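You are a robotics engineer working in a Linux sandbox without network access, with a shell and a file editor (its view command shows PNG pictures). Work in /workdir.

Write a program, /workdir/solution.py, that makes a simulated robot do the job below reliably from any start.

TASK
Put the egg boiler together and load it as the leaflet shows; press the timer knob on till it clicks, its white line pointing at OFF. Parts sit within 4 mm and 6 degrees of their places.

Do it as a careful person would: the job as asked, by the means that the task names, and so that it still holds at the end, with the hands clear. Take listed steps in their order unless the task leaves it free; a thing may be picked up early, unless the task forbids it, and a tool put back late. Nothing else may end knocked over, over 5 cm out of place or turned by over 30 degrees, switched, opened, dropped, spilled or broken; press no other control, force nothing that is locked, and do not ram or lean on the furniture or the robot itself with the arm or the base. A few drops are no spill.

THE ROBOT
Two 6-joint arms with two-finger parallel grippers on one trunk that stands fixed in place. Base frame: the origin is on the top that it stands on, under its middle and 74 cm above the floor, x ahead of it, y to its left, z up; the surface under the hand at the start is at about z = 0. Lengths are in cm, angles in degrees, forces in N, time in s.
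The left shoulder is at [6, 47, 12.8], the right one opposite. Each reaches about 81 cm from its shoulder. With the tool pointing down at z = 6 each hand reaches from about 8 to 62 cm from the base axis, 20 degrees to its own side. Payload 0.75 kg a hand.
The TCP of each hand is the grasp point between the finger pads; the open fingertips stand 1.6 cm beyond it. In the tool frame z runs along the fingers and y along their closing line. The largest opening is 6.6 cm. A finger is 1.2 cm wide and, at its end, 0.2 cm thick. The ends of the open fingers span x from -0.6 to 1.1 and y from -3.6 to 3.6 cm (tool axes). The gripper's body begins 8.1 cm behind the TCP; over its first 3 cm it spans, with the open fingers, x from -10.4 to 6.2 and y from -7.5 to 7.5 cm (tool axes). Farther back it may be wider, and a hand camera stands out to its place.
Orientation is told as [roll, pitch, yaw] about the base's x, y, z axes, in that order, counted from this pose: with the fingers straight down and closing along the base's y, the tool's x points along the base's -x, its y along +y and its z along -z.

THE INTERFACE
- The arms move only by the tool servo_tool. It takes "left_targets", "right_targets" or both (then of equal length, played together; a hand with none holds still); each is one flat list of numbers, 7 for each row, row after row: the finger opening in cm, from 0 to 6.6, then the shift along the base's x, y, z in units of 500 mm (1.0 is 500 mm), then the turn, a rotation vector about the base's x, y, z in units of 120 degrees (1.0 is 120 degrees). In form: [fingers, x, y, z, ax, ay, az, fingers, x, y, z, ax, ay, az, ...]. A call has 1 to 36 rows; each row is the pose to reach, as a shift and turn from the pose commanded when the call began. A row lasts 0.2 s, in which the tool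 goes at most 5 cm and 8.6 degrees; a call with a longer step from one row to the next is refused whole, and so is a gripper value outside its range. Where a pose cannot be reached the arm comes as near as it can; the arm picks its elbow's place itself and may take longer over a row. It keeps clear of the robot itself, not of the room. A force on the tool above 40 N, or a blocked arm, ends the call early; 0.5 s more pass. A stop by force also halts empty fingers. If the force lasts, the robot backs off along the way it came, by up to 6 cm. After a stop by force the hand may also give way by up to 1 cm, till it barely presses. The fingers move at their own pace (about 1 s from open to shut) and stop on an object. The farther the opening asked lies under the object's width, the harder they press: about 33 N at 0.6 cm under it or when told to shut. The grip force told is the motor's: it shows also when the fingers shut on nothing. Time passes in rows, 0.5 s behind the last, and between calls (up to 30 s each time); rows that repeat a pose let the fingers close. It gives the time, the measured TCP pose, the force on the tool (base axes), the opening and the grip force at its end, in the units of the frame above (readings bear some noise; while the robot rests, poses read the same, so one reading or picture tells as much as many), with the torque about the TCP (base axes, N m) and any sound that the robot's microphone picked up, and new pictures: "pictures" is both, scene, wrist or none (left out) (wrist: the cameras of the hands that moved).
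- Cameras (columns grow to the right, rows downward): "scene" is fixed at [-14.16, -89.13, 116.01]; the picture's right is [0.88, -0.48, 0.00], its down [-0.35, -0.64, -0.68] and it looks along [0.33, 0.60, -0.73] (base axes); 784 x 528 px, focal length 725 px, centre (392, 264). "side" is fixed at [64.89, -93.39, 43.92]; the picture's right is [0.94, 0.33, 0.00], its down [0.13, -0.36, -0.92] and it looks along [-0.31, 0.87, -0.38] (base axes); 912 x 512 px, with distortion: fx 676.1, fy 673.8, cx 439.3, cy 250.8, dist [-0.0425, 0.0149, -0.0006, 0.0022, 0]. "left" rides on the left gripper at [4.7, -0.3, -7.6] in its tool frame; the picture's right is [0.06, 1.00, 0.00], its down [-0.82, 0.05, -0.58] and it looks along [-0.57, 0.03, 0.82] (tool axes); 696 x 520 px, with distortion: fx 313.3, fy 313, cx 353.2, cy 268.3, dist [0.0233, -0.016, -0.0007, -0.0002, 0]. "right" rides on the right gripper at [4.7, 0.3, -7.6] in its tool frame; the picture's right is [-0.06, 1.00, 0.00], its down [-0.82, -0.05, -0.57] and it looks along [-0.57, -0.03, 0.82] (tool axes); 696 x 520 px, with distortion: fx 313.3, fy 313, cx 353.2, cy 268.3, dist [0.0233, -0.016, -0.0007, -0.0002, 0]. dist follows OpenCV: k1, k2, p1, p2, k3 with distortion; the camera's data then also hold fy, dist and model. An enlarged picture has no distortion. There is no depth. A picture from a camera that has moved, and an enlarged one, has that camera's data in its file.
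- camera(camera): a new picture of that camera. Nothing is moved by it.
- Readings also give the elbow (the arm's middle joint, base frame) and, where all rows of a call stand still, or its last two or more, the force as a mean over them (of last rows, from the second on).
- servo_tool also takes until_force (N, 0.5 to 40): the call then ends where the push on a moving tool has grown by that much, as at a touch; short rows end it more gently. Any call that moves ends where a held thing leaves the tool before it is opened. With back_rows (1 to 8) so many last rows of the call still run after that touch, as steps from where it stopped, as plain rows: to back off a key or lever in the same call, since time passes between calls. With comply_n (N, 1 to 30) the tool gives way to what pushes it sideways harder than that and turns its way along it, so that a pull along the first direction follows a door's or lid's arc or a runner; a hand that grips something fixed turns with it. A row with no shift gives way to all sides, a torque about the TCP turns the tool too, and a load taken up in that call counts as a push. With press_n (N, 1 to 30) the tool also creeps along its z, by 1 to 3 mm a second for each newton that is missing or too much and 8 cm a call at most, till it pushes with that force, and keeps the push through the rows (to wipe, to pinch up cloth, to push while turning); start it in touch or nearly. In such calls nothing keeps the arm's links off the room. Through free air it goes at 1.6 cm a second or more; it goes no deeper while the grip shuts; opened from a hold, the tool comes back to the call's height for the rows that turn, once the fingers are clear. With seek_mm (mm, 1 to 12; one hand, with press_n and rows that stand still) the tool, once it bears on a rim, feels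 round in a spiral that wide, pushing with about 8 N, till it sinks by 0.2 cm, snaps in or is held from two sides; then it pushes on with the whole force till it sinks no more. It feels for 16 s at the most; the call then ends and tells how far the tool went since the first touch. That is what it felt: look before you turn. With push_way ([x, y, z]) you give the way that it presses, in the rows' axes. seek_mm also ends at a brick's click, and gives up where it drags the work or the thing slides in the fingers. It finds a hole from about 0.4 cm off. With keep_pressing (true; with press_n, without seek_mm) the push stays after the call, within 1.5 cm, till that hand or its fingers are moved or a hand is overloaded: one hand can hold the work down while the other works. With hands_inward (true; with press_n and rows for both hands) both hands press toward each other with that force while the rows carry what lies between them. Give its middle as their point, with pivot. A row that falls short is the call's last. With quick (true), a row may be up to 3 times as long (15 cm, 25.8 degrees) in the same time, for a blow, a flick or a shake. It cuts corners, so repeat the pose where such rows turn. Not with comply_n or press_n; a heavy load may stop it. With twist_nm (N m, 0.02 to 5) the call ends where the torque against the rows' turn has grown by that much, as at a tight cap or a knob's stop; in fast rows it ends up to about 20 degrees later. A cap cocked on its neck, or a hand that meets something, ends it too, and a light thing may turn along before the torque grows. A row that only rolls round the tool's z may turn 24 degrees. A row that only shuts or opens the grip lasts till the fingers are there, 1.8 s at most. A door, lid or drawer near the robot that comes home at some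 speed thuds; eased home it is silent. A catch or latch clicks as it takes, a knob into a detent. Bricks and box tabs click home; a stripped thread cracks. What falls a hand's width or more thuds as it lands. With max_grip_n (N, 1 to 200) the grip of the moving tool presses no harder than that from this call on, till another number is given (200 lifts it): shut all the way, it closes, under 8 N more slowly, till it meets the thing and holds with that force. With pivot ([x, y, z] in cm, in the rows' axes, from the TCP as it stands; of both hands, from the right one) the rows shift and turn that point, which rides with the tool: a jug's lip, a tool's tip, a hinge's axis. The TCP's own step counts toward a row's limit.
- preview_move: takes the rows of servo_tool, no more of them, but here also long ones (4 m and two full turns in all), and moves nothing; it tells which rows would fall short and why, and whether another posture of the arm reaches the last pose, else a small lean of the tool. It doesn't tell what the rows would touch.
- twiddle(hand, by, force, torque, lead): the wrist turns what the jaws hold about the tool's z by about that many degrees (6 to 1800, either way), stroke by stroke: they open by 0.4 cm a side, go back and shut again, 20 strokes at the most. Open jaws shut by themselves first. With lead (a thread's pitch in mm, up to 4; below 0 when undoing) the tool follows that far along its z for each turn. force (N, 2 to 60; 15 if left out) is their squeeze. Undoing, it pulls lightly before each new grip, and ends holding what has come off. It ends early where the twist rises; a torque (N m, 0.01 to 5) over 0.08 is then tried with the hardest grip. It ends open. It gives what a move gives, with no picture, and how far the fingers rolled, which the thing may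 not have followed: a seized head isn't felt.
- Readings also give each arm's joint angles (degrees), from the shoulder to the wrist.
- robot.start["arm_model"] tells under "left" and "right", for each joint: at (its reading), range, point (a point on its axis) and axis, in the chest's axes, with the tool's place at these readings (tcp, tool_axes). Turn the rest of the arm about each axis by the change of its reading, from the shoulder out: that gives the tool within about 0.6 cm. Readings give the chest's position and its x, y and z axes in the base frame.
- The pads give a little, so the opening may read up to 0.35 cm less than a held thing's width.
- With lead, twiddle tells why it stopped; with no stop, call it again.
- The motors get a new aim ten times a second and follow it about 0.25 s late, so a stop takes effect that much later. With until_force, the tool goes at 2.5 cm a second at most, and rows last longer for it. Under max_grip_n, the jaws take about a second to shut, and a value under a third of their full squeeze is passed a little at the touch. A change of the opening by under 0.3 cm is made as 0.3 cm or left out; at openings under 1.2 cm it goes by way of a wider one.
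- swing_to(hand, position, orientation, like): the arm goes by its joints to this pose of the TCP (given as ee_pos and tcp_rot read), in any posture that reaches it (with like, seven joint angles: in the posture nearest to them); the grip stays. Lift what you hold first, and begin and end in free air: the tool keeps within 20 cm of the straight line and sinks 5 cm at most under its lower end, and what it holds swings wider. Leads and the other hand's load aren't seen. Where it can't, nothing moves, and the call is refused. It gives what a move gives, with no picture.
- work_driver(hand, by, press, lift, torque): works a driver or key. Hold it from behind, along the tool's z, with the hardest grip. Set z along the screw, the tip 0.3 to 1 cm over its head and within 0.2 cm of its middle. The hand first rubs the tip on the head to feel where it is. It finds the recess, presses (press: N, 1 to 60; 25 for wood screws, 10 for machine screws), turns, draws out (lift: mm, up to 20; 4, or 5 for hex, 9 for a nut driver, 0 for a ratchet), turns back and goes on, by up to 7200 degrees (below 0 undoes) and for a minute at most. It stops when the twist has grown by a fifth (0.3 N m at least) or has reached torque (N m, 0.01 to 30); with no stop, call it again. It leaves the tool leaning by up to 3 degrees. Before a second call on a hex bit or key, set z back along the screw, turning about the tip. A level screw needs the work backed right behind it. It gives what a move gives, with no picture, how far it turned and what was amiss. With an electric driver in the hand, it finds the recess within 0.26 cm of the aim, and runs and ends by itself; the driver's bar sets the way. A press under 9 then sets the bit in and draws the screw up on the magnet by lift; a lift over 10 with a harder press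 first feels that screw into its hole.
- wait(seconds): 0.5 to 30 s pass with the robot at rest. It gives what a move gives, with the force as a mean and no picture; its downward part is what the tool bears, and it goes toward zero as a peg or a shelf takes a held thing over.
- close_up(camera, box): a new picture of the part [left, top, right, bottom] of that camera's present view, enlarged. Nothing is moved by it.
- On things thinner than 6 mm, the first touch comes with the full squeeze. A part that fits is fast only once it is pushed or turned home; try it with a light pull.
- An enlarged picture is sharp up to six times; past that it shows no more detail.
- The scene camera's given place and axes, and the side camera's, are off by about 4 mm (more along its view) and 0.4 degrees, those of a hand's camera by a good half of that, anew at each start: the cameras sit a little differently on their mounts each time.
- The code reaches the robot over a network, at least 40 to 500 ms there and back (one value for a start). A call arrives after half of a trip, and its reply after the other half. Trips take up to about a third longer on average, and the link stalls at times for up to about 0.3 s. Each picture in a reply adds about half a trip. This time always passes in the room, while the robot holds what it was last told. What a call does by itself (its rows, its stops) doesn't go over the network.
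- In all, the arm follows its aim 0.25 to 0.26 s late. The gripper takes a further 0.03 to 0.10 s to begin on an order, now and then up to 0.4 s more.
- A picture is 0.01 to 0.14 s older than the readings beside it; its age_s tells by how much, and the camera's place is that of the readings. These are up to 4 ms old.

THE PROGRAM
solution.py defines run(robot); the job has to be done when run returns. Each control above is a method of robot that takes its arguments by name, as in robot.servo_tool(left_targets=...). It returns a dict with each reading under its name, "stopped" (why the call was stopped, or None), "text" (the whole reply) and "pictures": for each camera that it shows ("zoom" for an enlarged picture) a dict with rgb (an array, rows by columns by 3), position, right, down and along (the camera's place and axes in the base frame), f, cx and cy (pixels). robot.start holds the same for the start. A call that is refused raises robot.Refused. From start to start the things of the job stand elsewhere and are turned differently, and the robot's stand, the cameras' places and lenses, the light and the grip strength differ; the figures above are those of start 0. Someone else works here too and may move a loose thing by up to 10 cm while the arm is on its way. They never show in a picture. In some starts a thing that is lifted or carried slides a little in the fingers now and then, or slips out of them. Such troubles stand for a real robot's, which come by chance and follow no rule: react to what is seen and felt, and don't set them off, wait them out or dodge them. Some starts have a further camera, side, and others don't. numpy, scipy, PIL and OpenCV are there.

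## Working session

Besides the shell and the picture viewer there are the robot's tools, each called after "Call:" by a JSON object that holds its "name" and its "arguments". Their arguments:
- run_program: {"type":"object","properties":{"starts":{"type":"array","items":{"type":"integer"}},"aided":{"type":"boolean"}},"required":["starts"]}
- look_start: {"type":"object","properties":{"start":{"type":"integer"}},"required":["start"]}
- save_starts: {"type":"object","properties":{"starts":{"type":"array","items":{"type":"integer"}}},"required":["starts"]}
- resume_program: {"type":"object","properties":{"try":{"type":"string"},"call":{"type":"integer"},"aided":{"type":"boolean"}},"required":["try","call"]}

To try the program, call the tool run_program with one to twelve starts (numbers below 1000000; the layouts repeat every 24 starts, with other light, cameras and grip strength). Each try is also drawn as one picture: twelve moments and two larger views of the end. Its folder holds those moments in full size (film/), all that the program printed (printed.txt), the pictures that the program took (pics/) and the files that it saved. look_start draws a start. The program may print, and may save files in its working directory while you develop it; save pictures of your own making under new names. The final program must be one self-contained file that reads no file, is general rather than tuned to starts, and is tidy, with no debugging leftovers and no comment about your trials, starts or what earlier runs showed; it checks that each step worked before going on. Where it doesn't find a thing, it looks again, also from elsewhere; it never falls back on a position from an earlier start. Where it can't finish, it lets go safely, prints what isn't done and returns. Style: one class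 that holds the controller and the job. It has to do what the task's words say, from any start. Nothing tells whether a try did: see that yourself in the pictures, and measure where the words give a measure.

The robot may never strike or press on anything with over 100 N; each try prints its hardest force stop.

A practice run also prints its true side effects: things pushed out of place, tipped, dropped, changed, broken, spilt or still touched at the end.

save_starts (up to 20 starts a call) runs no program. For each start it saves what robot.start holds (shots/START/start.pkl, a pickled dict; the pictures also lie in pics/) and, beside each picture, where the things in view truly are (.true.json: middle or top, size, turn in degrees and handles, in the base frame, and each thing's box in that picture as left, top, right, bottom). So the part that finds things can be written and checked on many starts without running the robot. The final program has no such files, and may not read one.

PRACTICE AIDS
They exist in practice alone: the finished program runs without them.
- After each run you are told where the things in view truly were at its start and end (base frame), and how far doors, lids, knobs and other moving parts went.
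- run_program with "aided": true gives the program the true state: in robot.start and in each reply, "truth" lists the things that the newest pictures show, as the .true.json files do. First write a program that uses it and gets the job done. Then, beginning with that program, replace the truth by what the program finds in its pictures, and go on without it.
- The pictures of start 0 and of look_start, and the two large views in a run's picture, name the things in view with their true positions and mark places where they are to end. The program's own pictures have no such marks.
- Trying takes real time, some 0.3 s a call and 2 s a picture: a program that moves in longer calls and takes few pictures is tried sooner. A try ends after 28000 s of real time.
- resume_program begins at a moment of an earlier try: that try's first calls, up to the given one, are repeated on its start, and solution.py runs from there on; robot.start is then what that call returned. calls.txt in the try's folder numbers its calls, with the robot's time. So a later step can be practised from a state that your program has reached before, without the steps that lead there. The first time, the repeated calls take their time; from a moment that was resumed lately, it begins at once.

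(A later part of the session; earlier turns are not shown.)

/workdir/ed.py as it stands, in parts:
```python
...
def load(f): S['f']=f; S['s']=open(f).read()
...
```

Call:
{"name": "run_program", "arguments": {"starts": [108,109,111,112,116,119,97,114], "aided": true}}

```text
start 108: the program ran to its end; ended at 278 s after 176 calls; force stops 0; side effects: none; picture: runs/032_start108/film.png
truly, at the start (base frame, cm): egg boiler base middle [35.1, -0.1, 3.9], turned -86.0 degrees; water dish middle [27.2, -36.9, 1.6], turned 22.0 degrees; red egg rack middle [29.5, 19.2, 3.4], turned -90.0 degrees; white egg middle [19.6, 37.0, 2.9], turned 175.0 degrees; white egg middle [32.1, 40.1, 4.3], turned -90.0 degrees; white egg middle [21.5, 30.5, 3.7], turned -92.0 degrees; white egg middle [32.1, 33.3, 4.3], turned -90.0 degrees; steam ring middle [53.5, 38.8, 4.0], turned 51.0 degrees; white cup rack middle [28.3, -20.4, 3.1], turned -90.0 degrees; poaching cup middle [41.8, 16.6, 2.2], turned -119.0 degrees; poaching cup middle [50.2, 15.3, 2.2], turned -90.0 degrees; boiler lid middle [52.4, -40.8, 4.8], turned -129.0 degrees; timer knob middle [51.3, -17.3, 1.7], turned -57.0 degrees; red napkin middle [30.8, -57.2, 2.1], its own corners [[31.3, -55.2, 0.1], [40.4, -59.6, 0.2], [37.1, -49.0, 0.1], [20.7, -53.4, 0.1]], 33% lying open; green drying board middle [36.6, -28.5, 0.4], turned -90.0 degrees; green drying board middle [37.7, 27.7, 1.2], turned -90.0 degrees
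truly, at the end (base frame, cm): egg boiler base middle [35.1, -0.1, 3.9], turned -86.0 degrees; water dish middle [37.6, 0.0, 4.8], turned 86.0 degrees; red egg rack middle [29.5, 19.2, 3.4], turned -90.0 degrees; white egg middle [19.6, 37.0, 2.9], turned 175.0 degrees; white egg middle [32.1, 40.1, 4.3], turned -90.0 degrees; white egg middle [21.5, 30.5, 3.7], turned -92.0 degrees; white egg middle [32.1, 33.3, 4.3], turned -90.0 degrees; steam ring middle [53.5, 38.8, 4.0], turned 51.0 degrees; white cup rack middle [28.3, -20.4, 3.1], turned -90.0 degrees; poaching cup middle [41.8, 16.6, 2.2], turned -119.0 degrees; poaching cup middle [50.2, 15.3, 2.2], turned -90.0 degrees; boiler lid middle [52.4, -40.8, 4.8], turned -129.0 degrees; timer knob middle [26.8, -0.7, 3.9], turned -87.0 degrees; red napkin middle [30.8, -57.2, 2.1], its own corners [[31.3, -55.2, 0.1], [40.4, -59.6, 0.2], [37.1, -49.0, 0.1], [20.7, -53.4, 0.1]], 33% lying open; green drying board middle [36.6, -28.5, 0.4], turned -90.0 degrees; green drying board middle [37.7, 27.7, 1.2], turned -90.0 degrees
ft [26.01 42.99 27.79] q [-12. -19.  97.   0. 101.   2.] miss [ 0.4  -0.02 -0.31] 4.0s cpu 0.0
[176 z78] travel right [ 26.01 -43.01  27.79] q [ 11. -18.  97.   2. 101.   1.] miss [ 0.32 -0.06 -0.29] 3.6s cpu 0.0
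Not in place: egg rack, egg 1, egg 2, egg 3, egg 4, ring, cup rack, cup 1, cup 2, lid.
offsets {'left': array([ 0.13,  0.09, -0.43, -0.21,  0.01, -2.46]), 'right': array([ 0.51,  0.03, -0.35, -1.79, -0.3 , -0.89])}
real 436 s {'servo_tool': 227, 'close_up': 86, 'wait': 1, 'camera': 1}

start 109: the program ran to its end; ended at 219 s after 121 calls; force stops 0; side effects: none; picture: runs/032_start109/film.png
truly, at the start (base frame, cm): egg boiler base middle [37.3, 0.7, 3.9], turned -92.0 degrees; water dish middle [26.8, -35.1, 1.6], turned 8.0 degrees; red egg rack middle [29.3, 19.5, 3.4], turned -90.0 degrees; white egg middle [25.1, 40.4, 4.3], turned -90.0 degrees; white egg middle [29.6, 49.5, 2.3], turned -6.0 degrees; white egg middle [16.2, 33.1, 2.9], turned 165.0 degrees; white egg middle [31.9, 33.6, 4.3], turned -90.0 degrees; steam ring middle [54.8, 36.4, 4.1], turned -1.0 degrees; white cup rack middle [26.6, -18.3, 3.1], turned -90.0 degrees; poaching cup middle [41.6, 17.8, 2.2], turned 111.0 degrees; poaching cup middle [50.0, 15.5, 2.2], turned -90.0 degrees; boiler lid middle [50.5, -38.6, 4.8], turned 84.0 degrees; timer knob middle [37.1, -13.4, 1.7], turned 15.0 degrees; green drying board middle [37.5, 28.0, 1.2], turned -90.0 degrees; green drying board middle [34.8, -26.5, 0.4], turned -90.0 degrees; egg boiler leaflet middle [66.8, 0.7, 13.3], turned -89.0 degrees
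truly, at the end (base frame, cm): egg boiler base middle [37.3, 0.7, 3.9], turned -92.0 degrees; water dish middle [39.8, 0.6, 4.8], turned 96.0 degrees; red egg rack middle [29.3, 19.5, 3.4], turned -90.0 degrees; white egg middle [25.1, 40.4, 4.3], turned -90.0 degrees; white egg middle [29.6, 49.5, 2.3], turned -6.0 degrees; white egg middle [16.2, 33.1, 2.9], turned 165.0 degrees; white egg middle [31.9, 33.6, 4.3], turned -90.0 degrees; steam ring middle [54.8, 36.4, 4.1], turned -1.0 degrees; white cup rack middle [26.6, -18.3, 3.1], turned -90.0 degrees; poaching cup middle [41.6, 17.8, 2.2], turned 111.0 degrees; poaching cup middle [50.0, 15.5, 2.2], turned -90.0 degrees; boiler lid middle [50.5, -38.6, 4.8], turned 84.0 degrees; timer knob middle [29.0, 1.0, 3.9], turned -92.0 degrees; red napkin middle [30.8, -57.2, 2.1], its own corners [[31.3, -55.2, 0.1], [40.4, -59.6, 0.2], [37.1, -49.0, 0.1], [20.7, -53.4, 0.1]], 33% lying open; green drying board middle [37.5, 28.0, 1.2], turned -90.0 degrees; green drying board middle [34.8, -26.5, 0.4], turned -90.0 degrees
ft [26.01 42.99 27.79] q [-12. -18.  96.  -1.  98.   3.] miss [ 0.31  0.05 -0.04] 4.2s cpu 0.0
[121 z57] travel right [ 26.01 -43.01  27.79] q [ 12. -18.  96.  -3.  99.   3.] miss [ 0.27  0.03 -0.49] 3.7s cpu 0.0
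Not in place: egg rack, egg 1, egg 2, egg 3, egg 4, ring, cup rack, cup 1, cup 2, lid.
offsets {'left': array([-0.11, -0.45,  0.31,  0.89,  2.61, -3.39]), 'right': array([-1.04, -0.39,  0.3 ,  2.93,  2.13, -2.85])}
real 330 s {'servo_tool': 145, 'close_up': 69, 'wait': 1, 'camera': 1}

start 111: the program ran to its end; ended at 370 s after 242 calls; force stops 0; side effects: none; picture: runs/032_start111/film.png
truly, at the start (base frame, cm): egg boiler base middle [36.4, -0.3, 3.9], turned -92.0 degrees; water dish middle [26.1, -37.6, 1.6], turned -33.0 degrees; red egg rack middle [28.6, 20.3, 3.4], turned -92.0 degrees; white egg middle [15.8, 36.4, 2.9], turned -93.0 degrees; white egg middle [25.3, 45.5, 3.7], turned 3.0 degrees; white egg middle [15.4, 21.7, 2.9], turned 129.0 degrees; white egg middle [31.8, 34.3, 4.3], turned -92.0 degrees; steam ring middle [53.9, 40.8, 3.9], turned 165.0 degrees; white cup rack middle [29.3, -19.8, 3.1], turned -90.0 degrees; poaching cup middle [40.2, 16.1, 2.2], turned 4.0 degrees; poaching cup middle [48.9, 20.5, 2.2], turned 79.0 degrees; boiler lid middle [54.8, -36.1, 4.9], turned -102.0 degrees; timer knob middle [49.0, -12.7, 1.7], turned -40.0 degrees; green drying board middle [37.1, 28.5, 1.2], turned -92.0 degrees; green drying board middle [37.5, -28.0, 0.4], turned -90.0 degrees; egg boiler leaflet middle [66.6, 0.7, 13.3], turned -89.0 degrees
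truly, at the end (base frame, cm): egg boiler base middle [36.4, -0.3, 3.9], turned -93.0 degrees; water dish middle [39.0, -0.4, 4.8], turned -43.0 degrees; red egg rack middle [28.6, 20.3, 3.4], turned -92.0 degrees; white egg middle [15.8, 36.4, 2.9], turned -93.0 degrees; white egg middle [25.3, 45.5, 3.7], turned 3.0 degrees; white egg middle [15.4, 21.7, 2.9], turned 129.0 degrees; white egg middle [31.8, 34.3, 4.3], turned -92.0 degrees; steam ring middle [53.9, 40.8, 3.9], turned 165.0 degrees; white cup rack middle [29.3, -19.8, 3.1], turned -90.0 degrees; poaching cup middle [40.2, 16.1, 2.2], turned 4.0 degrees; poaching cup middle [48.9, 20.5, 2.2], turned 79.0 degrees; boiler lid middle [54.8, -36.1, 4.9], turned -102.0 degrees; timer knob middle [28.1, 0.1, 3.9], turned -94.0 degrees; red napkin middle [30.8, -57.2, 2.1], its own corners [[31.3, -55.2, 0.1], [40.4, -59.6, 0.2], [37.1, -49.0, 0.1], [20.7, -53.4, 0.1]], 33% lying open; green drying board middle [37.1, 28.5, 1.2], turned -92.0 degrees; green drying board middle [37.5, -28.0, 0.4], turned -90.0 degrees
t [26.01 43.   27.82] q [-12. -19.  96.   0. 102.  -1.] miss [ 0.33 -0.08 -0.71] 4.1s cpu 0.0
[242 z97] travel right [ 26.01 -43.    27.82] q [ 10. -18.  97.   2. 103.  -2.] miss [ 0.03  0.22 -0.25] 3.4s cpu 0.0
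Not in place: egg rack, egg 1, egg 2, egg 3, egg 4, ring, cup rack, cup 1, cup 2, lid.
offsets {'left': array([ 0.62,  0.13, -0.35, -0.48, -0.71,  1.9 ]), 'right': array([ 0.83,  0.32, -0.63, -2.22, -2.71,  1.33])}
real 574 s {'servo_tool': 337, 'close_up': 107, 'wait': 1, 'camera': 1}

start 112: the program ran to its end; ended at 237 s after 140 calls; force stops 0; side effects: none; picture: runs/032_start112/film.png
truly, at the start (base frame, cm): egg boiler base middle [36.0, -4.1, 3.9], turned -92.0 degrees; water dish middle [29.7, -41.9, 1.6], turned 106.0 degrees; red egg rack middle [29.3, 14.5, 3.4], turned -90.0 degrees; white egg middle [17.2, 38.6, 2.9], turned -141.0 degrees; white egg middle [26.8, 44.0, 2.3], turned -14.0 degrees; white egg middle [15.5, 18.0, 2.9], turned -47.0 degrees; white egg middle [31.9, 28.6, 4.3], turned -90.0 degrees; steam ring middle [44.0, 33.5, 4.2], turned -89.0 degrees; white cup rack middle [32.7, -26.7, 3.1], turned 87.0 degrees; poaching cup middle [43.5, 16.0, 2.2], turned -90.0 degrees; poaching cup middle [50.0, 10.5, 2.2], turned -90.0 degrees; boiler lid middle [54.0, -40.7, 4.9], turned -130.0 degrees; timer knob middle [52.3, -10.6, 0.9], turned -80.0 degrees; green drying board middle [37.5, 23.0, 1.2], turned -90.0 degrees; green drying board middle [36.3, -33.1, 0.4], turned -89.0 degrees; red napkin middle [30.8, -62.2, 2.1], its own corners [[31.3, -60.2, 0.1], [40.4, -64.6, 0.2], [37.1, -54.0, 0.1], [20.7, -58.4, 0.1]], 33% lying open
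truly, at the end (base frame, cm): egg boiler base middle [36.0, -4.1, 3.9], turned -92.0 degrees; water dish middle [38.5, -4.3, 4.8], turned 143.0 degrees; red egg rack middle [29.3, 14.5, 3.4], turned -90.0 degrees; white egg middle [17.2, 38.6, 2.9], turned -141.0 degrees; white egg middle [26.8, 44.0, 2.3], turned -14.0 degrees; white egg middle [15.5, 18.0, 2.9], turned -47.0 degrees; white egg middle [31.9, 28.6, 4.3], turned -90.0 degrees; steam ring middle [44.0, 33.5, 4.2], turned -89.0 degrees; white cup rack middle [32.7, -26.7, 3.1], turned 87.0 degrees; poaching cup middle [43.5, 16.0, 2.2], turned -90.0 degrees; poaching cup middle [50.0, 10.5, 2.2], turned -90.0 degrees; boiler lid middle [54.1, -40.7, 4.9], turned -130.0 degrees; timer knob middle [27.7, -3.9, 3.9], turned -93.0 degrees; green drying board middle [36.3, -33.1, 0.4], turned -89.0 degrees; red napkin middle [30.8, -62.2, 2.1], its own corners [[31.3, -60.2, 0.1], [40.4, -64.6, 0.2], [37.1, -54.0, 0.1], [20.7, -58.4, 0.1]], 33% lying open; green drying board middle [37.5, 23.0, 1.2], turned -90.0 degrees
ft [26.   43.   27.81] q [-11. -18.  97.   1. 101.   1.] miss [ 0.29 -0.2  -0.21] 4.1s cpu 0.0
[140 z62] travel right [ 26.   -43.    27.81] q [ 10. -19.  97.   3. 101.  -2.] miss [ 0.3  -0.03 -0.35] 3.3s cpu 0.0
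Not in place: egg rack, egg 1, egg 2, egg 3, egg 4, ring, cup rack, cup 1, cup 2, lid.
offsets {'left': array([ 0.02, -0.22, -0.34, -0.28,  0.02, -0.25]), 'right': array([ 0.85,  0.31, -0.31, -3.2 ,  0.28,  1.27])}
real 363 s {'servo_tool': 172, 'close_up': 74, 'wait': 1, 'camera': 1}

start 116: the program ran to its end; ended at 404 s after 191 calls; force stops 0; side effects: none; picture: runs/032_start116/film.png
truly, at the start (base frame, cm): egg boiler base middle [36.9, -0.5, 3.9], turned -90.0 degrees; water dish middle [24.8, -38.8, 1.6], turned -119.0 degrees; red egg rack middle [29.3, 19.5, 3.4], turned -90.0 degrees; white egg middle [17.9, 37.3, 2.9], turned -142.0 degrees; white egg middle [31.9, 40.4, 4.3], turned -90.0 degrees; white egg middle [18.3, 29.5, 2.9], turned 80.0 degrees; white egg middle [31.9, 33.6, 4.3], turned -90.0 degrees; steam ring middle [43.5, 37.4, 4.2], turned -90.0 degrees; white cup rack middle [31.0, -18.4, 3.1], turned -5.0 degrees; poaching cup middle [43.5, 21.0, 2.2], turned -90.0 degrees; poaching cup middle [50.0, 15.5, 2.2], turned -90.0 degrees; boiler lid middle [50.3, -32.1, 5.0], turned 92.0 degrees; timer knob middle [52.4, -15.3, 1.7], turned -57.0 degrees; red napkin middle [30.8, -57.2, 2.1], its own corners [[31.3, -55.2, 0.1], [40.4, -59.6, 0.2], [37.1, -49.0, 0.1], [20.7, -53.4, 0.1]], 33% lying open; green drying board middle [37.5, 28.0, 1.2], turned -90.0 degrees; green drying board middle [37.5, -28.0, 0.4], turned -90.0 degrees
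truly, at the end (base frame, cm): egg boiler base middle [36.9, -0.5, 3.9], turned -90.0 degrees; water dish middle [24.8, -38.8, 1.6], turned -119.0 degrees; red egg rack middle [29.3, 19.5, 3.4], turned -90.0 degrees; white egg middle [17.9, 37.3, 2.9], turned -142.0 degrees; white egg middle [31.9, 40.4, 4.3], turned -90.0 degrees; white egg middle [18.3, 29.5, 2.9], turned 80.0 degrees; white egg middle [31.9, 33.6, 4.3], turned -90.0 degrees; steam ring middle [43.5, 37.4, 4.2], turned -90.0 degrees; white cup rack middle [31.0, -18.4, 3.1], turned -5.0 degrees; poaching cup middle [43.5, 21.0, 2.2], turned -90.0 degrees; poaching cup middle [50.0, 15.5, 2.2], turned -90.0 degrees; boiler lid middle [50.3, -32.1, 5.0], turned 92.0 degrees; timer knob middle [34.1, -15.6, 2.1], turned -76.0 degrees; red napkin middle [30.8, -57.2, 2.1], its own corners [[31.3, -55.2, 0.1], [40.4, -59.6, 0.2], [37.1, -49.0, 0.1], [20.7, -53.4, 0.1]], 33% lying open; green drying board middle [37.5, 28.0, 1.2], turned -90.0 degrees; green drying board middle [37.5, -28.0, 0.4], turned -90.0 degrees
   -43.    27.78] q [ 10. -18.  97.   3. 100.  -2.] miss [ 0.22  0.01 -0.15] 5.3s cpu 0.0
[191 z112] MISSING knob
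Trying again: the knob is nowhere to be seen.
Stopping: the knob could not be seated.
Not in place: knob, dish, egg rack, egg 1, egg 2, egg 3, egg 4, ring, cup rack, cup 1, cup 2, lid.
offsets {'left': array([ 0.89, -0.03, -0.38, -1.73,  2.27, -1.31]), 'right': array([ 1.04, -0.05,  0.02, -2.73,  0.28,  2.05])}
real 491 s {'servo_tool': 216, 'close_up': 152, 'wait': 1, 'camera': 1}

start 119: the program ran to its end; ended at 376 s after 209 calls; force stops 1, the hardest at 40 N; side effects: none; picture: runs/032_start119/film.png
truly, at the start (base frame, cm): egg boiler base middle [38.6, 1.2, 3.9], turned 92.0 degrees; water dish middle [27.5, -38.0, 1.6], turned -90.0 degrees; red egg rack middle [29.3, 19.5, 3.4], turned -90.0 degrees; white egg middle [19.0, 37.2, 2.9], turned 107.0 degrees; white egg middle [31.9, 40.4, 4.3], turned -90.0 degrees; white egg middle [15.1, 15.3, 2.9], turned 40.0 degrees; white egg middle [38.8, 29.0, 2.9], turned -88.0 degrees; steam ring middle [56.2, 33.9, 4.0], turned 178.0 degrees; white cup rack middle [26.8, -19.6, 3.1], turned 92.0 degrees; poaching cup middle [43.5, 21.0, 2.2], turned -90.0 degrees; poaching cup middle [50.0, 15.5, 2.2], turned -90.0 degrees; boiler lid middle [54.9, -36.9, 4.9], turned 52.0 degrees; timer knob middle [50.0, -11.8, 1.7], turned 118.0 degrees; green drying board middle [37.5, 28.0, 1.2], turned -90.0 degrees; green drying board middle [37.5, -28.0, 0.4], turned -90.0 degrees; egg boiler leaflet middle [66.5, -1.6, 13.3], turned -88.0 degrees
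truly, at the end (base frame, cm): egg boiler base middle [31.7, -1.6, 3.9], turned 94.0 degrees; water dish middle [29.1, -1.9, 4.8], turned -45.0 degrees; red egg rack middle [29.3, 19.5, 3.4], turned -90.0 degrees; white egg middle [19.0, 37.2, 2.9], turned 107.0 degrees; white egg middle [31.9, 40.4, 4.3], turned -90.0 degrees; white egg middle [15.1, 15.3, 2.9], turned 40.0 degrees; white egg middle [38.8, 29.0, 2.9], turned -88.0 degrees; steam ring middle [56.2, 33.9, 4.0], turned 178.0 degrees; white cup rack middle [26.8, -19.6, 3.1], turned 92.0 degrees; poaching cup middle [43.5, 21.0, 2.2], turned -90.0 degrees; poaching cup middle [50.0, 15.5, 2.2], turned -90.0 degrees; boiler lid middle [54.9, -36.9, 4.9], turned 52.0 degrees; timer knob middle [39.9, -1.1, 3.9], turned 93.0 degrees; red napkin middle [30.8, -57.2, 2.1], its own corners [[31.3, -55.2, 0.1], [40.4, -59.6, 0.2], [37.1, -49.0, 0.1], [20.7, -53.4, 0.1]], 33% lying open; green drying board middle [37.5, 28.0, 1.2], turned -90.0 degrees; green drying board middle [37.5, -28.0, 0.4], turned -90.0 degrees
t [25.99 43.   27.81] q [-12. -18.  96.  -4.  99.  -1.] miss [-0.    0.12 -0.31] 4.8s cpu 0.0
[209 z89] travel right [ 25.99 -43.    27.81] q [ 11. -19.  97.  -2. 104.  -3.] miss [ 0.44  0.17 -0.31] 3.6s cpu 0.0
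Not in place: egg rack, egg 1, egg 2, egg 3, egg 4, ring, cup rack, cup 1, cup 2, lid.
offsets {'left': array([-0.26,  0.16, -0.29,  3.97,  1.86,  0.41]), 'right': array([ 0.05, -0.05, -0.23,  2.23, -2.73,  3.31])}
real 562 s {'servo_tool': 296, 'close_up': 106, 'wait': 1, 'camera': 1}

start 97: the program ran to its end; ended at 379 s after 204 calls; force stops 0; side effects: none; picture: runs/032_start97/film.png
truly, at the start (base frame, cm): egg boiler base middle [37.0, 0.0, 3.9], turned -90.0 degrees; water dish middle [27.8, -35.3, 1.6], turned 160.0 degrees; red egg rack middle [30.6, 19.9, 3.4], turned -94.0 degrees; white egg middle [18.9, 42.4, 2.9], turned -30.0 degrees; white egg middle [31.9, 40.4, 4.3], turned -90.0 degrees; white egg middle [17.6, 16.5, 2.9], turned -104.0 degrees; white egg middle [31.9, 33.6, 4.3], turned -90.0 degrees; steam ring middle [51.5, 41.7, 4.0], turned -95.0 degrees; white cup rack middle [29.3, -19.8, 3.1], turned -90.0 degrees; poaching cup middle [43.5, 21.0, 2.2], turned -90.0 degrees; poaching cup middle [50.0, 15.5, 2.2], turned -90.0 degrees; boiler lid middle [51.2, -31.7, 5.0], turned 97.0 degrees; timer knob middle [51.3, 3.4, 0.9], turned 2.0 degrees; red napkin middle [30.8, -57.2, 2.1], its own corners [[31.3, -55.2, 0.1], [40.4, -59.6, 0.2], [37.1, -49.0, 0.1], [20.7, -53.4, 0.1]], 33% lying open; green drying board middle [37.5, -28.0, 0.4], turned -90.0 degrees; green drying board middle [37.5, 28.0, 1.2], turned -90.0 degrees
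truly, at the end (base frame, cm): egg boiler base middle [37.0, 0.0, 3.9], turned -90.0 degrees; water dish middle [27.8, -35.3, 1.6], turned 160.0 degrees; red egg rack middle [30.6, 19.9, 3.4], turned -94.0 degrees; white egg middle [18.9, 42.4, 2.9], turned -30.0 degrees; white egg middle [31.9, 40.4, 4.3], turned -90.0 degrees; white egg middle [17.6, 16.5, 2.9], turned -104.0 degrees; white egg middle [31.9, 33.6, 4.3], turned -90.0 degrees; steam ring middle [51.5, 41.7, 4.0], turned -95.0 degrees; white cup rack middle [29.3, -19.8, 3.1], turned -90.0 degrees; poaching cup middle [43.5, 21.0, 2.2], turned -90.0 degrees; poaching cup middle [50.0, 15.5, 2.2], turned -90.0 degrees; boiler lid middle [51.2, -31.7, 5.0], turned 97.0 degrees; timer knob middle [49.1, 8.6, 1.4], turned 2.0 degrees; red napkin middle [30.8, -57.2, 2.1], its own corners [[31.3, -55.2, 0.1], [40.4, -59.6, 0.2], [37.1, -49.0, 0.1], [20.7, -53.4, 0.1]], 33% lying open; green drying board middle [37.5, 28.0, 1.2], turned -90.0 degrees; green drying board middle [37.5, -28.0, 0.4], turned -90.0 degrees
   -43.    27.78] q [ 12. -18.  96.  -2. 102.  -1.] miss [ 0.27 -0.05 -0.57] 4.7s cpu 0.0
[204 z124] MISSING knob
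Trying again: the knob is nowhere to be seen.
Stopping: the knob could not be seated.
Not in place: knob, dish, egg rack, egg 1, egg 2, egg 3, egg 4, ring, cup rack, cup 1, cup 2, lid.
offsets {'left': array([-0.12, -0.14,  0.22,  1.87,  0.63, -1.24]), 'right': array([-0.12, -0.27, -0.38,  1.5 , -0.45,  1.35])}
real 500 s {'servo_tool': 206, 'close_up': 152, 'wait': 1, 'camera': 1}

start 114: the program ran to its end; ended at 334 s after 216 calls; force stops 0; side effects: none; picture: runs/032_start114/film.png
truly, at the start (base frame, cm): egg boiler base middle [37.4, -1.4, 3.9], turned -91.0 degrees; water dish middle [26.5, -38.3, 1.6], turned -91.0 degrees; red egg rack middle [30.8, 19.2, 3.4], turned 178.0 degrees; white egg middle [17.5, 36.9, 2.9], turned -139.0 degrees; white egg middle [31.9, 40.4, 4.3], turned -90.0 degrees; white egg middle [17.2, 25.6, 2.9], turned 124.0 degrees; white egg middle [31.9, 33.6, 4.3], turned -90.0 degrees; steam ring middle [49.2, 44.9, 4.0], turned -89.0 degrees; white cup rack middle [26.9, -20.1, 3.1], turned -180.0 degrees; poaching cup middle [50.0, 21.7, 2.2], turned -23.0 degrees; poaching cup middle [45.4, 13.3, 2.2], turned -19.0 degrees; boiler lid middle [52.4, -32.9, 5.0], turned -11.0 degrees; timer knob middle [40.1, -18.6, 1.7], turned 176.0 degrees; green drying board middle [37.5, 28.0, 1.2], turned -90.0 degrees; green drying board middle [36.7, -28.5, 0.4], turned -91.0 degrees; egg boiler leaflet middle [67.5, 1.0, 13.3], turned -90.0 degrees
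truly, at the end (base frame, cm): egg boiler base middle [37.4, -1.4, 3.9], turned -91.0 degrees; water dish middle [26.5, -38.3, 1.6], turned -91.0 degrees; red egg rack middle [30.8, 19.2, 3.4], turned 178.0 degrees; white egg middle [17.5, 36.9, 2.9], turned -139.0 degrees; white egg middle [31.9, 40.4, 4.3], turned -90.0 degrees; white egg middle [17.2, 25.6, 2.9], turned 124.0 degrees; white egg middle [31.9, 33.6, 4.3], turned -90.0 degrees; steam ring middle [49.2, 44.9, 4.0], turned -89.0 degrees; white cup rack middle [26.9, -20.1, 3.1], turned -180.0 degrees; poaching cup middle [50.0, 21.7, 2.2], turned -23.0 degrees; poaching cup middle [45.4, 13.3, 2.2], turned -19.0 degrees; boiler lid middle [52.4, -32.9, 5.0], turned -11.0 degrees; timer knob middle [18.9, -6.6, 0.9], turned -55.0 degrees; red napkin middle [30.8, -57.2, 2.1], its own corners [[31.3, -55.2, 0.1], [40.4, -59.6, 0.2], [37.1, -49.0, 0.1], [20.7, -53.4, 0.1]], 33% lying open; green drying board middle [36.7, -28.5, 0.4], turned -91.0 degrees; green drying board middle [37.5, 28.0, 1.2], turned -90.0 degrees
   -43.03  27.8 ] q [ 13. -18.  96.  -0.  99.  -2.] miss [ 0.3  -0.1  -0.03] 4.2s cpu 0.0
[216 z136] MISSING knob
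Trying again: the knob is nowhere to be seen.
Stopping: the knob could not be seated.
Not in place: knob, dish, egg rack, egg 1, egg 2, egg 3, egg 4, ring, cup rack, cup 1, cup 2, lid.
offsets {'left': array([-0.09, -0.62,  0.06, -1.65, -1.39, -0.83]), 'right': array([-1.18, -0.65,  0.57,  0.25,  1.76,  2.59])}
real 485 s {'servo_tool': 194, 'close_up': 147, 'wait': 1, 'camera': 1}
```

```bash
cd /workdir && for s in 108 109 111 112 116 119 97 114; do echo "== $s"; grep -E "DROP|Trying|ROUTE|DONE|FOLLOW False" runs/032_start$s/printed.txt | cut -c1-175 | head -22; done
```

```text
== 108
[50 z33] ROUTE knob right z [ 0.01  0.   -1.  ] y [-0.58  0.81 -0.  ]  [ 51.48 -17.67   1.79]
[66 z36] DROP knob row 16/17 from [27.04 -0.89  7.31] landed ([24.8, -3.1, 3.9], 'tilt', 0) base [37.86 -0.17]
Trying again: dropped.
[74 z40] ROUTE knob right z [ 0.   -0.01 -1.  ] y [-0.08  1.   -0.01]  [25.01 -3.24  3.94]
[146 z67] DONE knob in base [10.92  0.    3.03] turn [-0.55 -0.64 -1.34] misfit 0.26 TRUE [10.82  0.02  3.9 ] tilt 0 yaw -1.0
[146 z67] ROUTE dish right z [-0.  0. -1.] y [-0.64  0.77  0.01]  [ 27.45 -37.12   1.47]
[174 z78] DONE dish in base [0.03 0.08 4.  ] turn [-0.15  0.01] misfit 0.22 TRUE [-0.    0.07  4.8 ] tilt 0 yaw 172.0
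== 109
[45 z28] ROUTE knob right z [ 0.  0. -1.] y [-0.96 -0.28 -0.  ]  [ 36.17 -13.52   1.81]
[58 z31] DROP knob row 7/20 from [26.44 -9.19  4.96] landed ([31.7, -10.9, 1.7], 'tilt', 0) base [39.08  0.66]
Trying again: dropped.
[66 z35] ROUTE knob right z [ 0.01  0.03 -1.  ] y [-0.89  0.45  0.  ]  [ 31.03 -11.02   1.41]
[94 z46] DONE knob in base [10.9   0.05  3.06] turn [-0.56 -0.52  0.11] misfit 0.23 TRUE [10.81 -0.01  3.9 ] tilt 0 yaw 0.0
[94 z46] ROUTE dish right z [-0.  0. -1.] y [-0.64  0.77  0.  ]  [ 26.02 -35.02   1.49]
[119 z57] DONE dish in base [0.05 0.07 4.01] turn [-0.17  0.08] misfit 0.20 TRUE [-0.    0.01  4.8 ] tilt 0 yaw -172.0
== 111
[46 z29] ROUTE knob right z [ 0.03  0.03 -1.  ] y [-0.78  0.62 -0.  ]  [ 49.87 -12.76   1.67]
[62 z32] DROP knob row 12/16 from [27.44 -2.59  7.85] landed ([26.9, -5.9, 0.9], 'tilt', 0) base [39.66 -0.47]
Trying again: dropped.
[70 z36] ROUTE knob right z [ 0.32  0.29 -0.9 ] y [-0.64  0.77  0.01]  [27.66 -6.1   0.9 ]
Trying again: something is in the way of the knob.
[157 z67] ROUTE knob right z [-0. -0. -1.] y [-0.72  0.69  0.  ]  [26.8  -7.42  0.56]
[211 z86] DONE knob in base [10.92  0.04  3.06] turn [-0.61 -0.58 -1.28] misfit 0.26 TRUE [10.81  0.03  3.9 ] tilt 0 yaw -1.0
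[211 z86] ROUTE dish right z [-0.01  0.   -1.  ] y [-0.17  0.98  0.  ]  [ 27.23 -37.81   1.46]
[240 z97] DONE dish in base [-0.07  0.04  4.  ] turn [-0.01 -0.08] misfit 0.19 TRUE [-0.1  -0.04  4.8 ] tilt 0 yaw 50.0
== 112
[46 z29] ROUTE knob right z [ 0.17  0.04 -0.98] y [-0.24  0.97  0.  ]  [ 52.43 -11.06   0.8 ]
[62 z32] DROP knob row 13/17 from [26.77 -7.43  7.48] landed ([28.2, -14.7, 0.9], 'tilt', 0) base [38.59 -4.62]
Trying again: dropped.
[70 z36] ROUTE knob right z [-0.01  0.04 -1.  ] y [-0.32  0.95  0.04]  [ 28.48 -15.05   0.21]
[110 z51] DONE knob in base [10.92  0.01  3.01] turn [-0.63 -0.76 -0.31] misfit 0.21 TRUE [10.8   0.09  3.9 ] tilt 0 yaw -1.0
[110 z51] ROUTE dish right z [-0.   -0.01 -1.  ] y [-0.    1.   -0.01]  [ 29.76 -42.23   1.29]
[138 z62] DONE dish in base [0.05 0.09 3.99] turn [-0.13  0.04] misfit 0.25 TRUE [-0.01  0.11  4.8 ] tilt 0 yaw -125.0
== 116
[51 z34] ROUTE knob right z [ 0.04  0.02 -1.  ] y [-0.58  0.81 -0.  ]  [ 52.23 -15.57   1.74]
[67 z37] DROP knob row 10/18 from [ 27.94 -12.67   5.67] landed ([34.1, -15.6, 2.1], 'tilt', 0) base [39.09 -0.66]
Trying again: dropped.
Trying again: the knob is nowhere to be seen.
Trying again: the knob is nowhere to be seen.
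Trying again: the knob is nowhere to be seen.
== 119
[47 z30] ROUTE knob right z [ 0.09  0.09 -0.99] y [-0.72  0.69 -0.  ] stop [ 50.61 -10.98   1.76]
[62 z33] DROP knob row 9/15 from [24.65 -7.46  5.48] landed ([31.9, -12.1, 1.7], 'tilt', 0) base [36.4   1.74]
Trying again: dropped.
[70 z37] ROUTE knob right z [ 0.01  0.01 -1.  ] y [-0.76  0.66 -0.  ] stop [ 32.47 -11.65   1.5 ]
[73 z38] FOLLOW False ['stopped in row 6 (right hand): the force on the tool passed its limit at 40 N (the readings are from after the stop); the commanded pose is now the mea
Trying again: the right arm was stopped: stopped in row 6 (right hand): the force on the tool passed its limit at 40 N (the readings are from after the stop); the commanded po
[90 z48] ROUTE knob right z [ 0.08  0.47 -0.88] y [-0.98  0.18  0.01] stop [ 32.48 -11.54   1.26]
[121 z59] ROUTE knob left z [-0.05  0.1  -0.99] y [ 0.89  0.45 -0.  ]  [11.22 -5.23  0.82]
[179 z78] DONE knob in base [10.93  0.03  3.05] turn [-0.76 -0.58 -0.61] misfit 0.25 TRUE [10.71 -0.07  3.9 ] tilt 0 yaw -1.0
[179 z78] ROUTE dish right z [-0.  0. -1.] y [-0.17  0.98  0.  ]  [ 28.34 -37.66   1.7 ]
[207 z89] DONE dish in base [-0.07 -0.06  3.98] turn [ 0.16 -0.24] misfit 0.24 TRUE [-0.11 -0.12  4.8 ] tilt 0 yaw -139.0
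== 97
[49 z32] ROUTE knob left z [-0.15 -0.54 -0.83] y [ 0.96 -0.28  0.  ] stop [51.41  3.84  0.93]
[66 z35] DROP knob row 4/25 from [44.79 12.95  6.11] landed ([49.1, 8.6, 1.4], 'tilt', 90) base [39.55  0.24]
Trying again: dropped.
Trying again: the knob is nowhere to be seen.
Trying again: the knob is nowhere to be seen.
Trying again: the knob is nowhere to be seen.
== 114
[53 z36] ROUTE knob right z [ 0.01  0.01 -1.  ] y [-0.97  0.25 -0.01]  [ 39.77 -19.06   1.69]
[70 z39] DROP knob row 16/18 from [28.78 -1.66  6.79] landed ([18.9, -6.6, 0.9], 'tilt', 180) base [39.81 -1.88]
Trying again: dropped.
Trying again: the knob is nowhere to be seen.
Trying again: the knob is nowhere to be seen.
Trying again: the knob is nowhere to be seen.
```

```bash
cd /workdir && awk '/DROP/{f=1} f' runs/032_start119/printed.txt | cut -c1-210 | head -70
```

```text
[62 z33] DROP knob row 9/15 from [24.65 -7.46  5.48] landed ([31.9, -12.1, 1.7], 'tilt', 0) base [36.4   1.74]
Trying again: dropped.
[62 z33] RECOVER knob
[63 z33] fingers (4,) 4.05 0.1
[64 z33] glide (1, 2) [2.44 0.39] left [ 0.01 -0.1  -0.62] [-0.65  0.23  0.15] F [-0.9, -1.1, -7.0]
[64 z33] LOCATE knob
[65 z33] travel right [ 22.89 -12.32  28.99] q [ 64.  18.  58.  -2. 107.  -4.] miss [-0.16  0.11 -0.73] 2.6s cpu 0.0
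[66 z34] find right34 knob True [0.88, None, None, None, None, 0.42, 0.25, 0.0] err [ 0.62  0.52 -0.17] tilt 5.8/0 yaw -39.3
[67 z35] find right35 knob True [0.87, 0.87] err [ 0.61  0.48 -0.19] tilt 1.2/0 yaw 0.0
[68 z35] travel right [32.86 -4.86 20.01] q [57. 29. 62. -2. 77. -4.] miss [-0.16  0.12 -0.32] 4.2s cpu 0.0
[69 z36] track left 36 base True [0.37, 0.65] err [ 0.25  0.62 -0.01] tilt 0.0/0 yaw 1.0
[70 z37] track right37 base True [0.45, 0.64] err [ 0.3   0.57 -0.01] tilt 0.0/0 yaw -0.7
[70 z37] MOVE knob
[70 z37] ROUTE knob right z [ 0.01  0.01 -1.  ] y [-0.76  0.66 -0.  ] stop [ 32.47 -11.65   1.5 ]
[71 z37] travel right [ 32.59 -11.47   8.71] q [53. 31. 79. -3. 72.  1.] miss [-0.18  0.09 -0.16] 9.7s cpu 0.0
[72 z38] track right38 knob True [0.87] err [ 0.57  0.53 -0.12] tilt 1.7/0 yaw 0.7
[73 z38] FOLLOW False ['stopped in row 6 (right hand): the force on the tool passed its limit at 40 N (the readings are from after the stop); the commanded pose is now the measured one']
Trying again: the right arm was stopped: stopped in row 6 (right hand): the force on the tool passed its limit at 40 N (the readings are from after the stop); the commanded pose is now the measured one.
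[73 z38] RECOVER knob
[74 z38] fingers (5.98,) 5.94 0.0
[75 z38] glide (1, 2) [2.4  0.84] left [ 0.69 -0.45  0.16] [ 0.15 -0.47 -0.86] F [0.4, -0.9, -5.5]
[75 z38] LOCATE knob
[76 z38] travel right [ 29.78 -15.98  28.99] q [ 53.  19.  57.  -2. 107.  -3.] miss [ 0.29 -0.01 -0.24] 2.5s cpu 0.0
[77 z39] find right39 knob True [0.87, 0.48, None, 0.33, 0.38, 0.21, None, 0.26] err [ 0.52  0.55 -0.18] tilt 1.2/0 yaw -37.6
[78 z40] find right40 knob True [0.85, 0.86] err [ 0.57  0.56 -0.46] tilt 1.2/0 yaw 0.9
[79 z40] travel right [32.87 -4.88 20.01] q [58. 29. 62. -2. 77. -4.] miss [ 0.39 -0.14 -0.05] 4.1s cpu 0.0
[80 z41] track left 41 base False [0.07, -0.14] err [ 7.31  3.28 -0.01] tilt 0.0/0 yaw -3.7
[81 z42] track right42 base False [0.05, -0.28] err [ 7.31  3.28 -0.01] tilt 0.0/0 yaw -3.7
[82 z42] travel right [ 26.6  -14.91  18.6 ] q [ 57.  -7. 114.  -1.  35.  -6.] miss [ 0.15  0.07 -0.61] 4.2s cpu 0.0
[83 z43] track left 43 base False [0.08, -0.13] err [ 7.31  3.28 -0.01] tilt 0.0/0 yaw -3.7
[84 z44] track right44 base False [0.11, 0.09] err [ 7.31  3.28 -0.01] tilt 0.0/0 yaw -3.7
[85 z44] travel right [32.82 -4.96 24.21] q [58. 34. 46. -2. 93. -4.] miss [ 0.38 -0.22  0.06] 4.5s cpu 0.0
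[86 z45] track left 45 base False [0.07, -0.22] err [ 7.31  3.28 -0.01] tilt 0.0/0 yaw -3.7
[87 z46] track right46 base False [0.05, 0.06] err [ 7.31  3.28 -0.01] tilt 0.0/0 yaw -3.7
[87 z46] LOCATE base
[88 z46] travel right [32.38 -8.83 30.57] q [55. 25. 47. -2. 96. -4.] miss [ 0.06  0.01 -0.28] 3.3s cpu 0.0
[89 z47] find right47 base True [0.83, 0.12, 0.82, 0.11] err [ 0.28  0.28 -0.01] tilt 0.0/0 yaw -6.3
[90 z48] find right48 base True [0.8, 0.79] err [ 0.3   0.6  -0.02] tilt 0.0/0 yaw 0.7
[90 z48] MOVE knob
[90 z48] ROUTE knob right z [ 0.08  0.47 -0.88] y [-0.98  0.18  0.01] stop [ 32.48 -11.54   1.26]
[91 z48] travel left [28.14 17.02 23.01] q [-53. -11. 109.  -4.  39.  -0.] miss [-0.06 -0.17 -0.92] 19.1s cpu 0.0
[92 z48] travel right [ 32.02 -14.47   7.79] q [ 44.  17. 107.  26.  39. -60.] miss [ 0.04 -0.24 -0.12] 3.0s cpu 0.0
[93 z49] track right49 knob True [0.87] err [0.55 0.51 0.03] tilt 1.6/0 yaw 1.3
[94 z49] glide (0.25,) [2.14 0.18] left [-0.1  -0.05  0.21] [-0.2   0.27  0.  ] F [-5.2, -6.5, 1.1]
[95 z50] track right50 knob True [0.86] err [0.56 0.5  0.05] tilt 1.4/0 yaw 0.9
[99 z50] glide () [1.6  0.16 0.16 0.2  0.08] left [ 0.07 -0.    0.05] [ 0.1  -0.24  0.  ] F [-7.3, -5.2, 1.2]
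[100 z50] fingers (0, 200) 2.65 33.3
[101 z50] glide (1,) [1.8  0.14] left [ 0.09  0.1  -0.08] [-0.08  0.18 -0.45] F [-1.5, 0.2, -6.1]
[102 z51] track right51 knob True [0.82] err [0.47 0.52 0.1 ] tilt 1.5/0 yaw 1.3
[102 z51]   in hand: shift [-0.02  0.02 -0.1 ] turn [ 0.55  0.06 -0.59] | knob in base [  1.91 -10.79   4.01] turn [-1.44 -0.44 34.58]
[103 z51] travel right [11.52 -5.17  5.04] q [  69.   32.   92.   31.   65. -111.] miss [-0.2   0.09  0.04] 5.3s cpu 0.6
[104 z52] track left 52 base True [0.88] err [ 0.26  0.53 -0.02] tilt 0.0/0 yaw 0.7
[105 z53] track right53 knob True [0.79] err [0.41 0.27 0.06] tilt 0.5/1 yaw 1.6
[105 z53]   in hand: shift [-0.02  0.01 -0.11] turn [ 0.45 -0.63 -0.55] | knob in base [-18.09  -2.21   2.97] turn [  0.54  -0.2  113.88] TRUE [-18.17  -2.21   3.8 ] tilt 1 yaw 113.0
[106 z53] glide (0.3, 1, 0.6) [0.52] left [-0.05 -0.09 -0.06] [-0.02  0.11 -0.18] F [-0.4, 1.6, 3.0]
[107 z54] track left 54 base True [0.87] err [ 0.26  0.53 -0.02] tilt 0.0/0 yaw 0.7
[108 z55] track right55 knob True [0.78] err [0.43 0.28 0.13] tilt 0.3/1 yaw 1.3
[108 z55]   in hand: shift [-0.01  0.01 -0.11] turn [ 0.33 -0.99 -0.65] | knob in base [-18.25  -2.08   2.25] turn [  0.31   0.03 114.58] TRUE [-18.36  -2.09   3.  ] tilt 1 yaw 114.0
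[109 z55] glide (0.1, 5, 0.6) [0.64 0.09] left [0.   0.03 0.14] [-0.01  0.22 -0.31] F [0.9, 1.8, 1.9]
[110 z55] glide (0, 1, 0.6) [0.58] left [-0.   -0.05 -0.04] [0.03 0.27 0.03] F [0.4, 2.3, 4.4]
[111 z56] track left 56 base True [0.87] err [ 0.26  0.53 -0.02] tilt 0.0/0 yaw 0.8
[112 z57] track right57 knob True [0.76] err [0.39 0.32 0.12] tilt 0.7/1 yaw 2.3
[112 z57]   in hand: shift [-0.01  0.01 -0.11] turn [ 0.25 -0.58 -0.97] | knob in base [-18.28  -2.14   0.14] turn [ -0.78  -0.29 114.54] TRUE [-18.37  -2.19   0.9 ] tilt 1 yaw 113.0
[116 z57] glide (0.07, 4, 0.6) [0.1  0.13 0.13] left [ 0.   -0.09 -0.13] [-0.22 -0.04  0.37] F [-0.7, -1.6, 9.7]
[117 z57] fingers (3.5,) 3.38 0.0
[118 z57] glide (1, 2) [2.85 0.37] left [0.01 0.18 0.52] [ 0.61  0.26 -0.09] F [-0.5, 0.1, -5.7]
[119 z57] travel right [ 10.9  -12.7   19.99] q [82. -1. 99. -1. 70. -5.] miss [ 0.13  0.17 -0.33] 5.0s cpu 0.4
[120 z58] track left 58 base True [0.87] err [ 0.27  0.53 -0.01] tilt 0.0/0 yaw 0.8
[121 z59] track right59 base True [0.79] err [ 0.34  0.58 -0.02] tilt 0.0/0 yaw 0.8
[121 z59] track right59 knob True [0.82] err [ 0.32  0.27 -0.08] tilt 0.7/0 yaw 1.6
```

View /workdir/runs/032_start119/film.png

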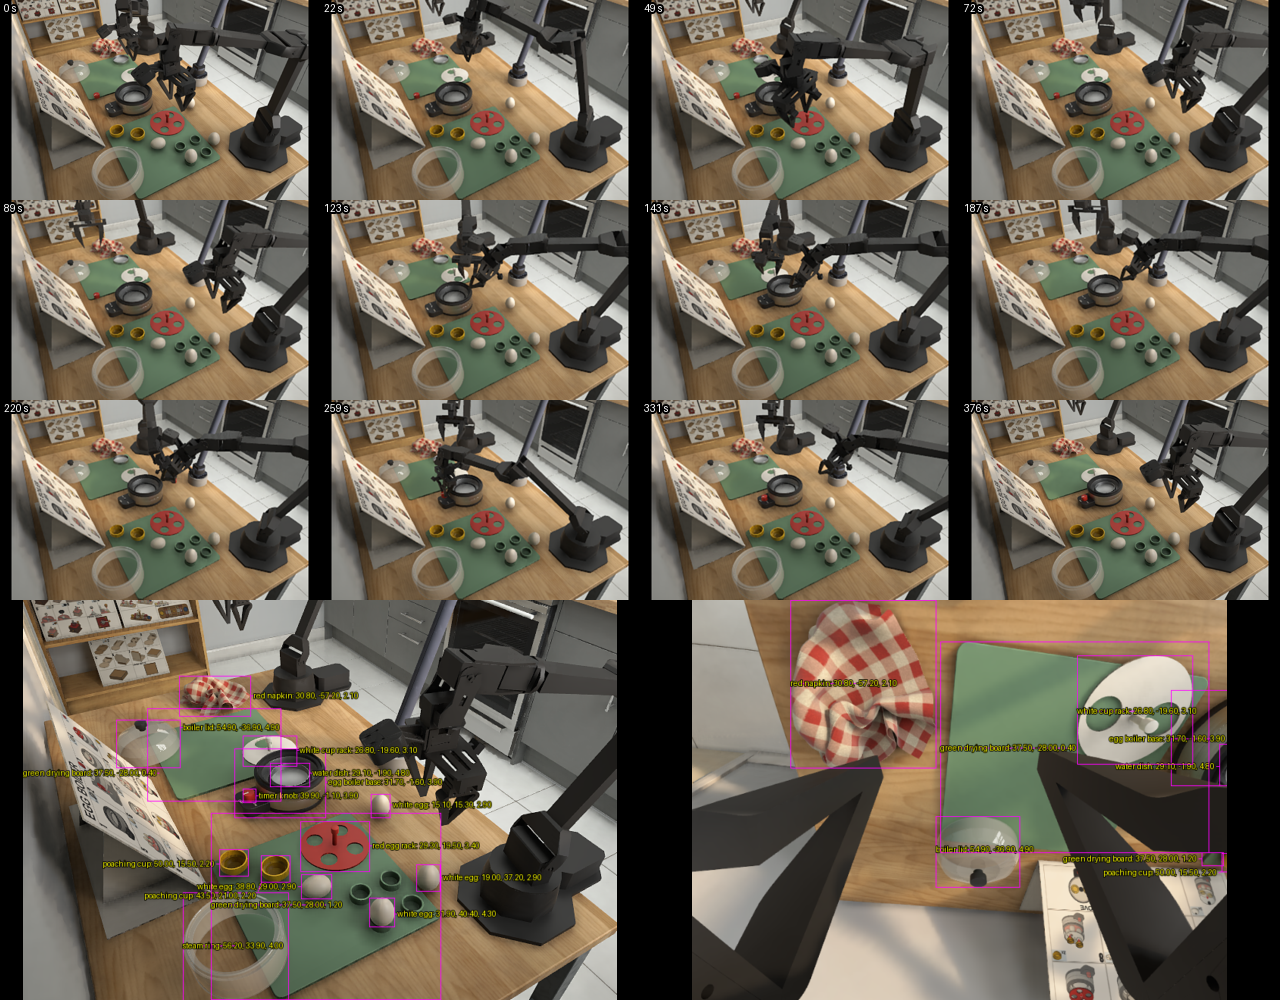

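```bash
cd /workdir && cat > /tmp/q.py <<'E'
import sys,pickle; sys.path.insert(0,'/workdir')
d=pickle.load(open('runs/032_start119/rec.pkl','rb'))
for i,(k,kw,r) in enumerate(d['calls'][66:80],67):
    print(i,k,r.get('clock'),r.get('right_ee_pos'),r.get('right_force'),[t['centre'] for t in r.get('truth') or [] if t['name']=='egg boiler base'])
E
python3 /tmp/q.py; cat > solution.py <<'E'
import sys; sys.path.insert(0,"/workdir"); import dev
def run(robot): dev.go(robot)
E
```

```text
67 close_up None None None [[38.6, 1.2, 3.9]]
68 servo_tool 133.6 [33.15, -6.23, 19.91] [0.8, 3.2, 4.9] [[38.6, 1.2, 3.9]]
69 close_up None None None [[38.6, 1.2, 3.9]]
70 close_up None None None [[38.6, 1.2, 3.9]]
71 servo_tool 143.3 [32.77, -12.88, 8.73] [-1.1, -0.5, 7.7] [[31.8, -1.6, 3.9]]
72 close_up None None None [[31.6, -1.5, 3.9]]
73 servo_tool 145.6 [32.93, -12.67, 7.61] [1.1, 0.1, 0.5] [[31.6, -1.5, 3.9]]
74 servo_tool 147.2 [33.6, -13.35, 7.64] [2.3, -1.1, 0.8] [[31.6, -1.5, 3.9]]
75 servo_tool 149.4 [32.93, -12.88, 11.48] [0.4, -0.9, -5.5] [[31.6, -1.5, 3.9]]
76 servo_tool 151.9 [29.53, -17.22, 29.12] [-0.1, -2.3, -5.3] [[31.6, -1.5, 3.9]]
77 close_up None None None [[31.6, -1.5, 3.9]]
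78 close_up None None None [[31.6, -1.5, 3.9]]
79 servo_tool 156.0 [32.63, -6.0, 19.66] [1.3, 0.5, 4.5] [[31.6, -1.5, 3.9]]
80 close_up None None None [[31.6, -1.5, 3.9]]
```

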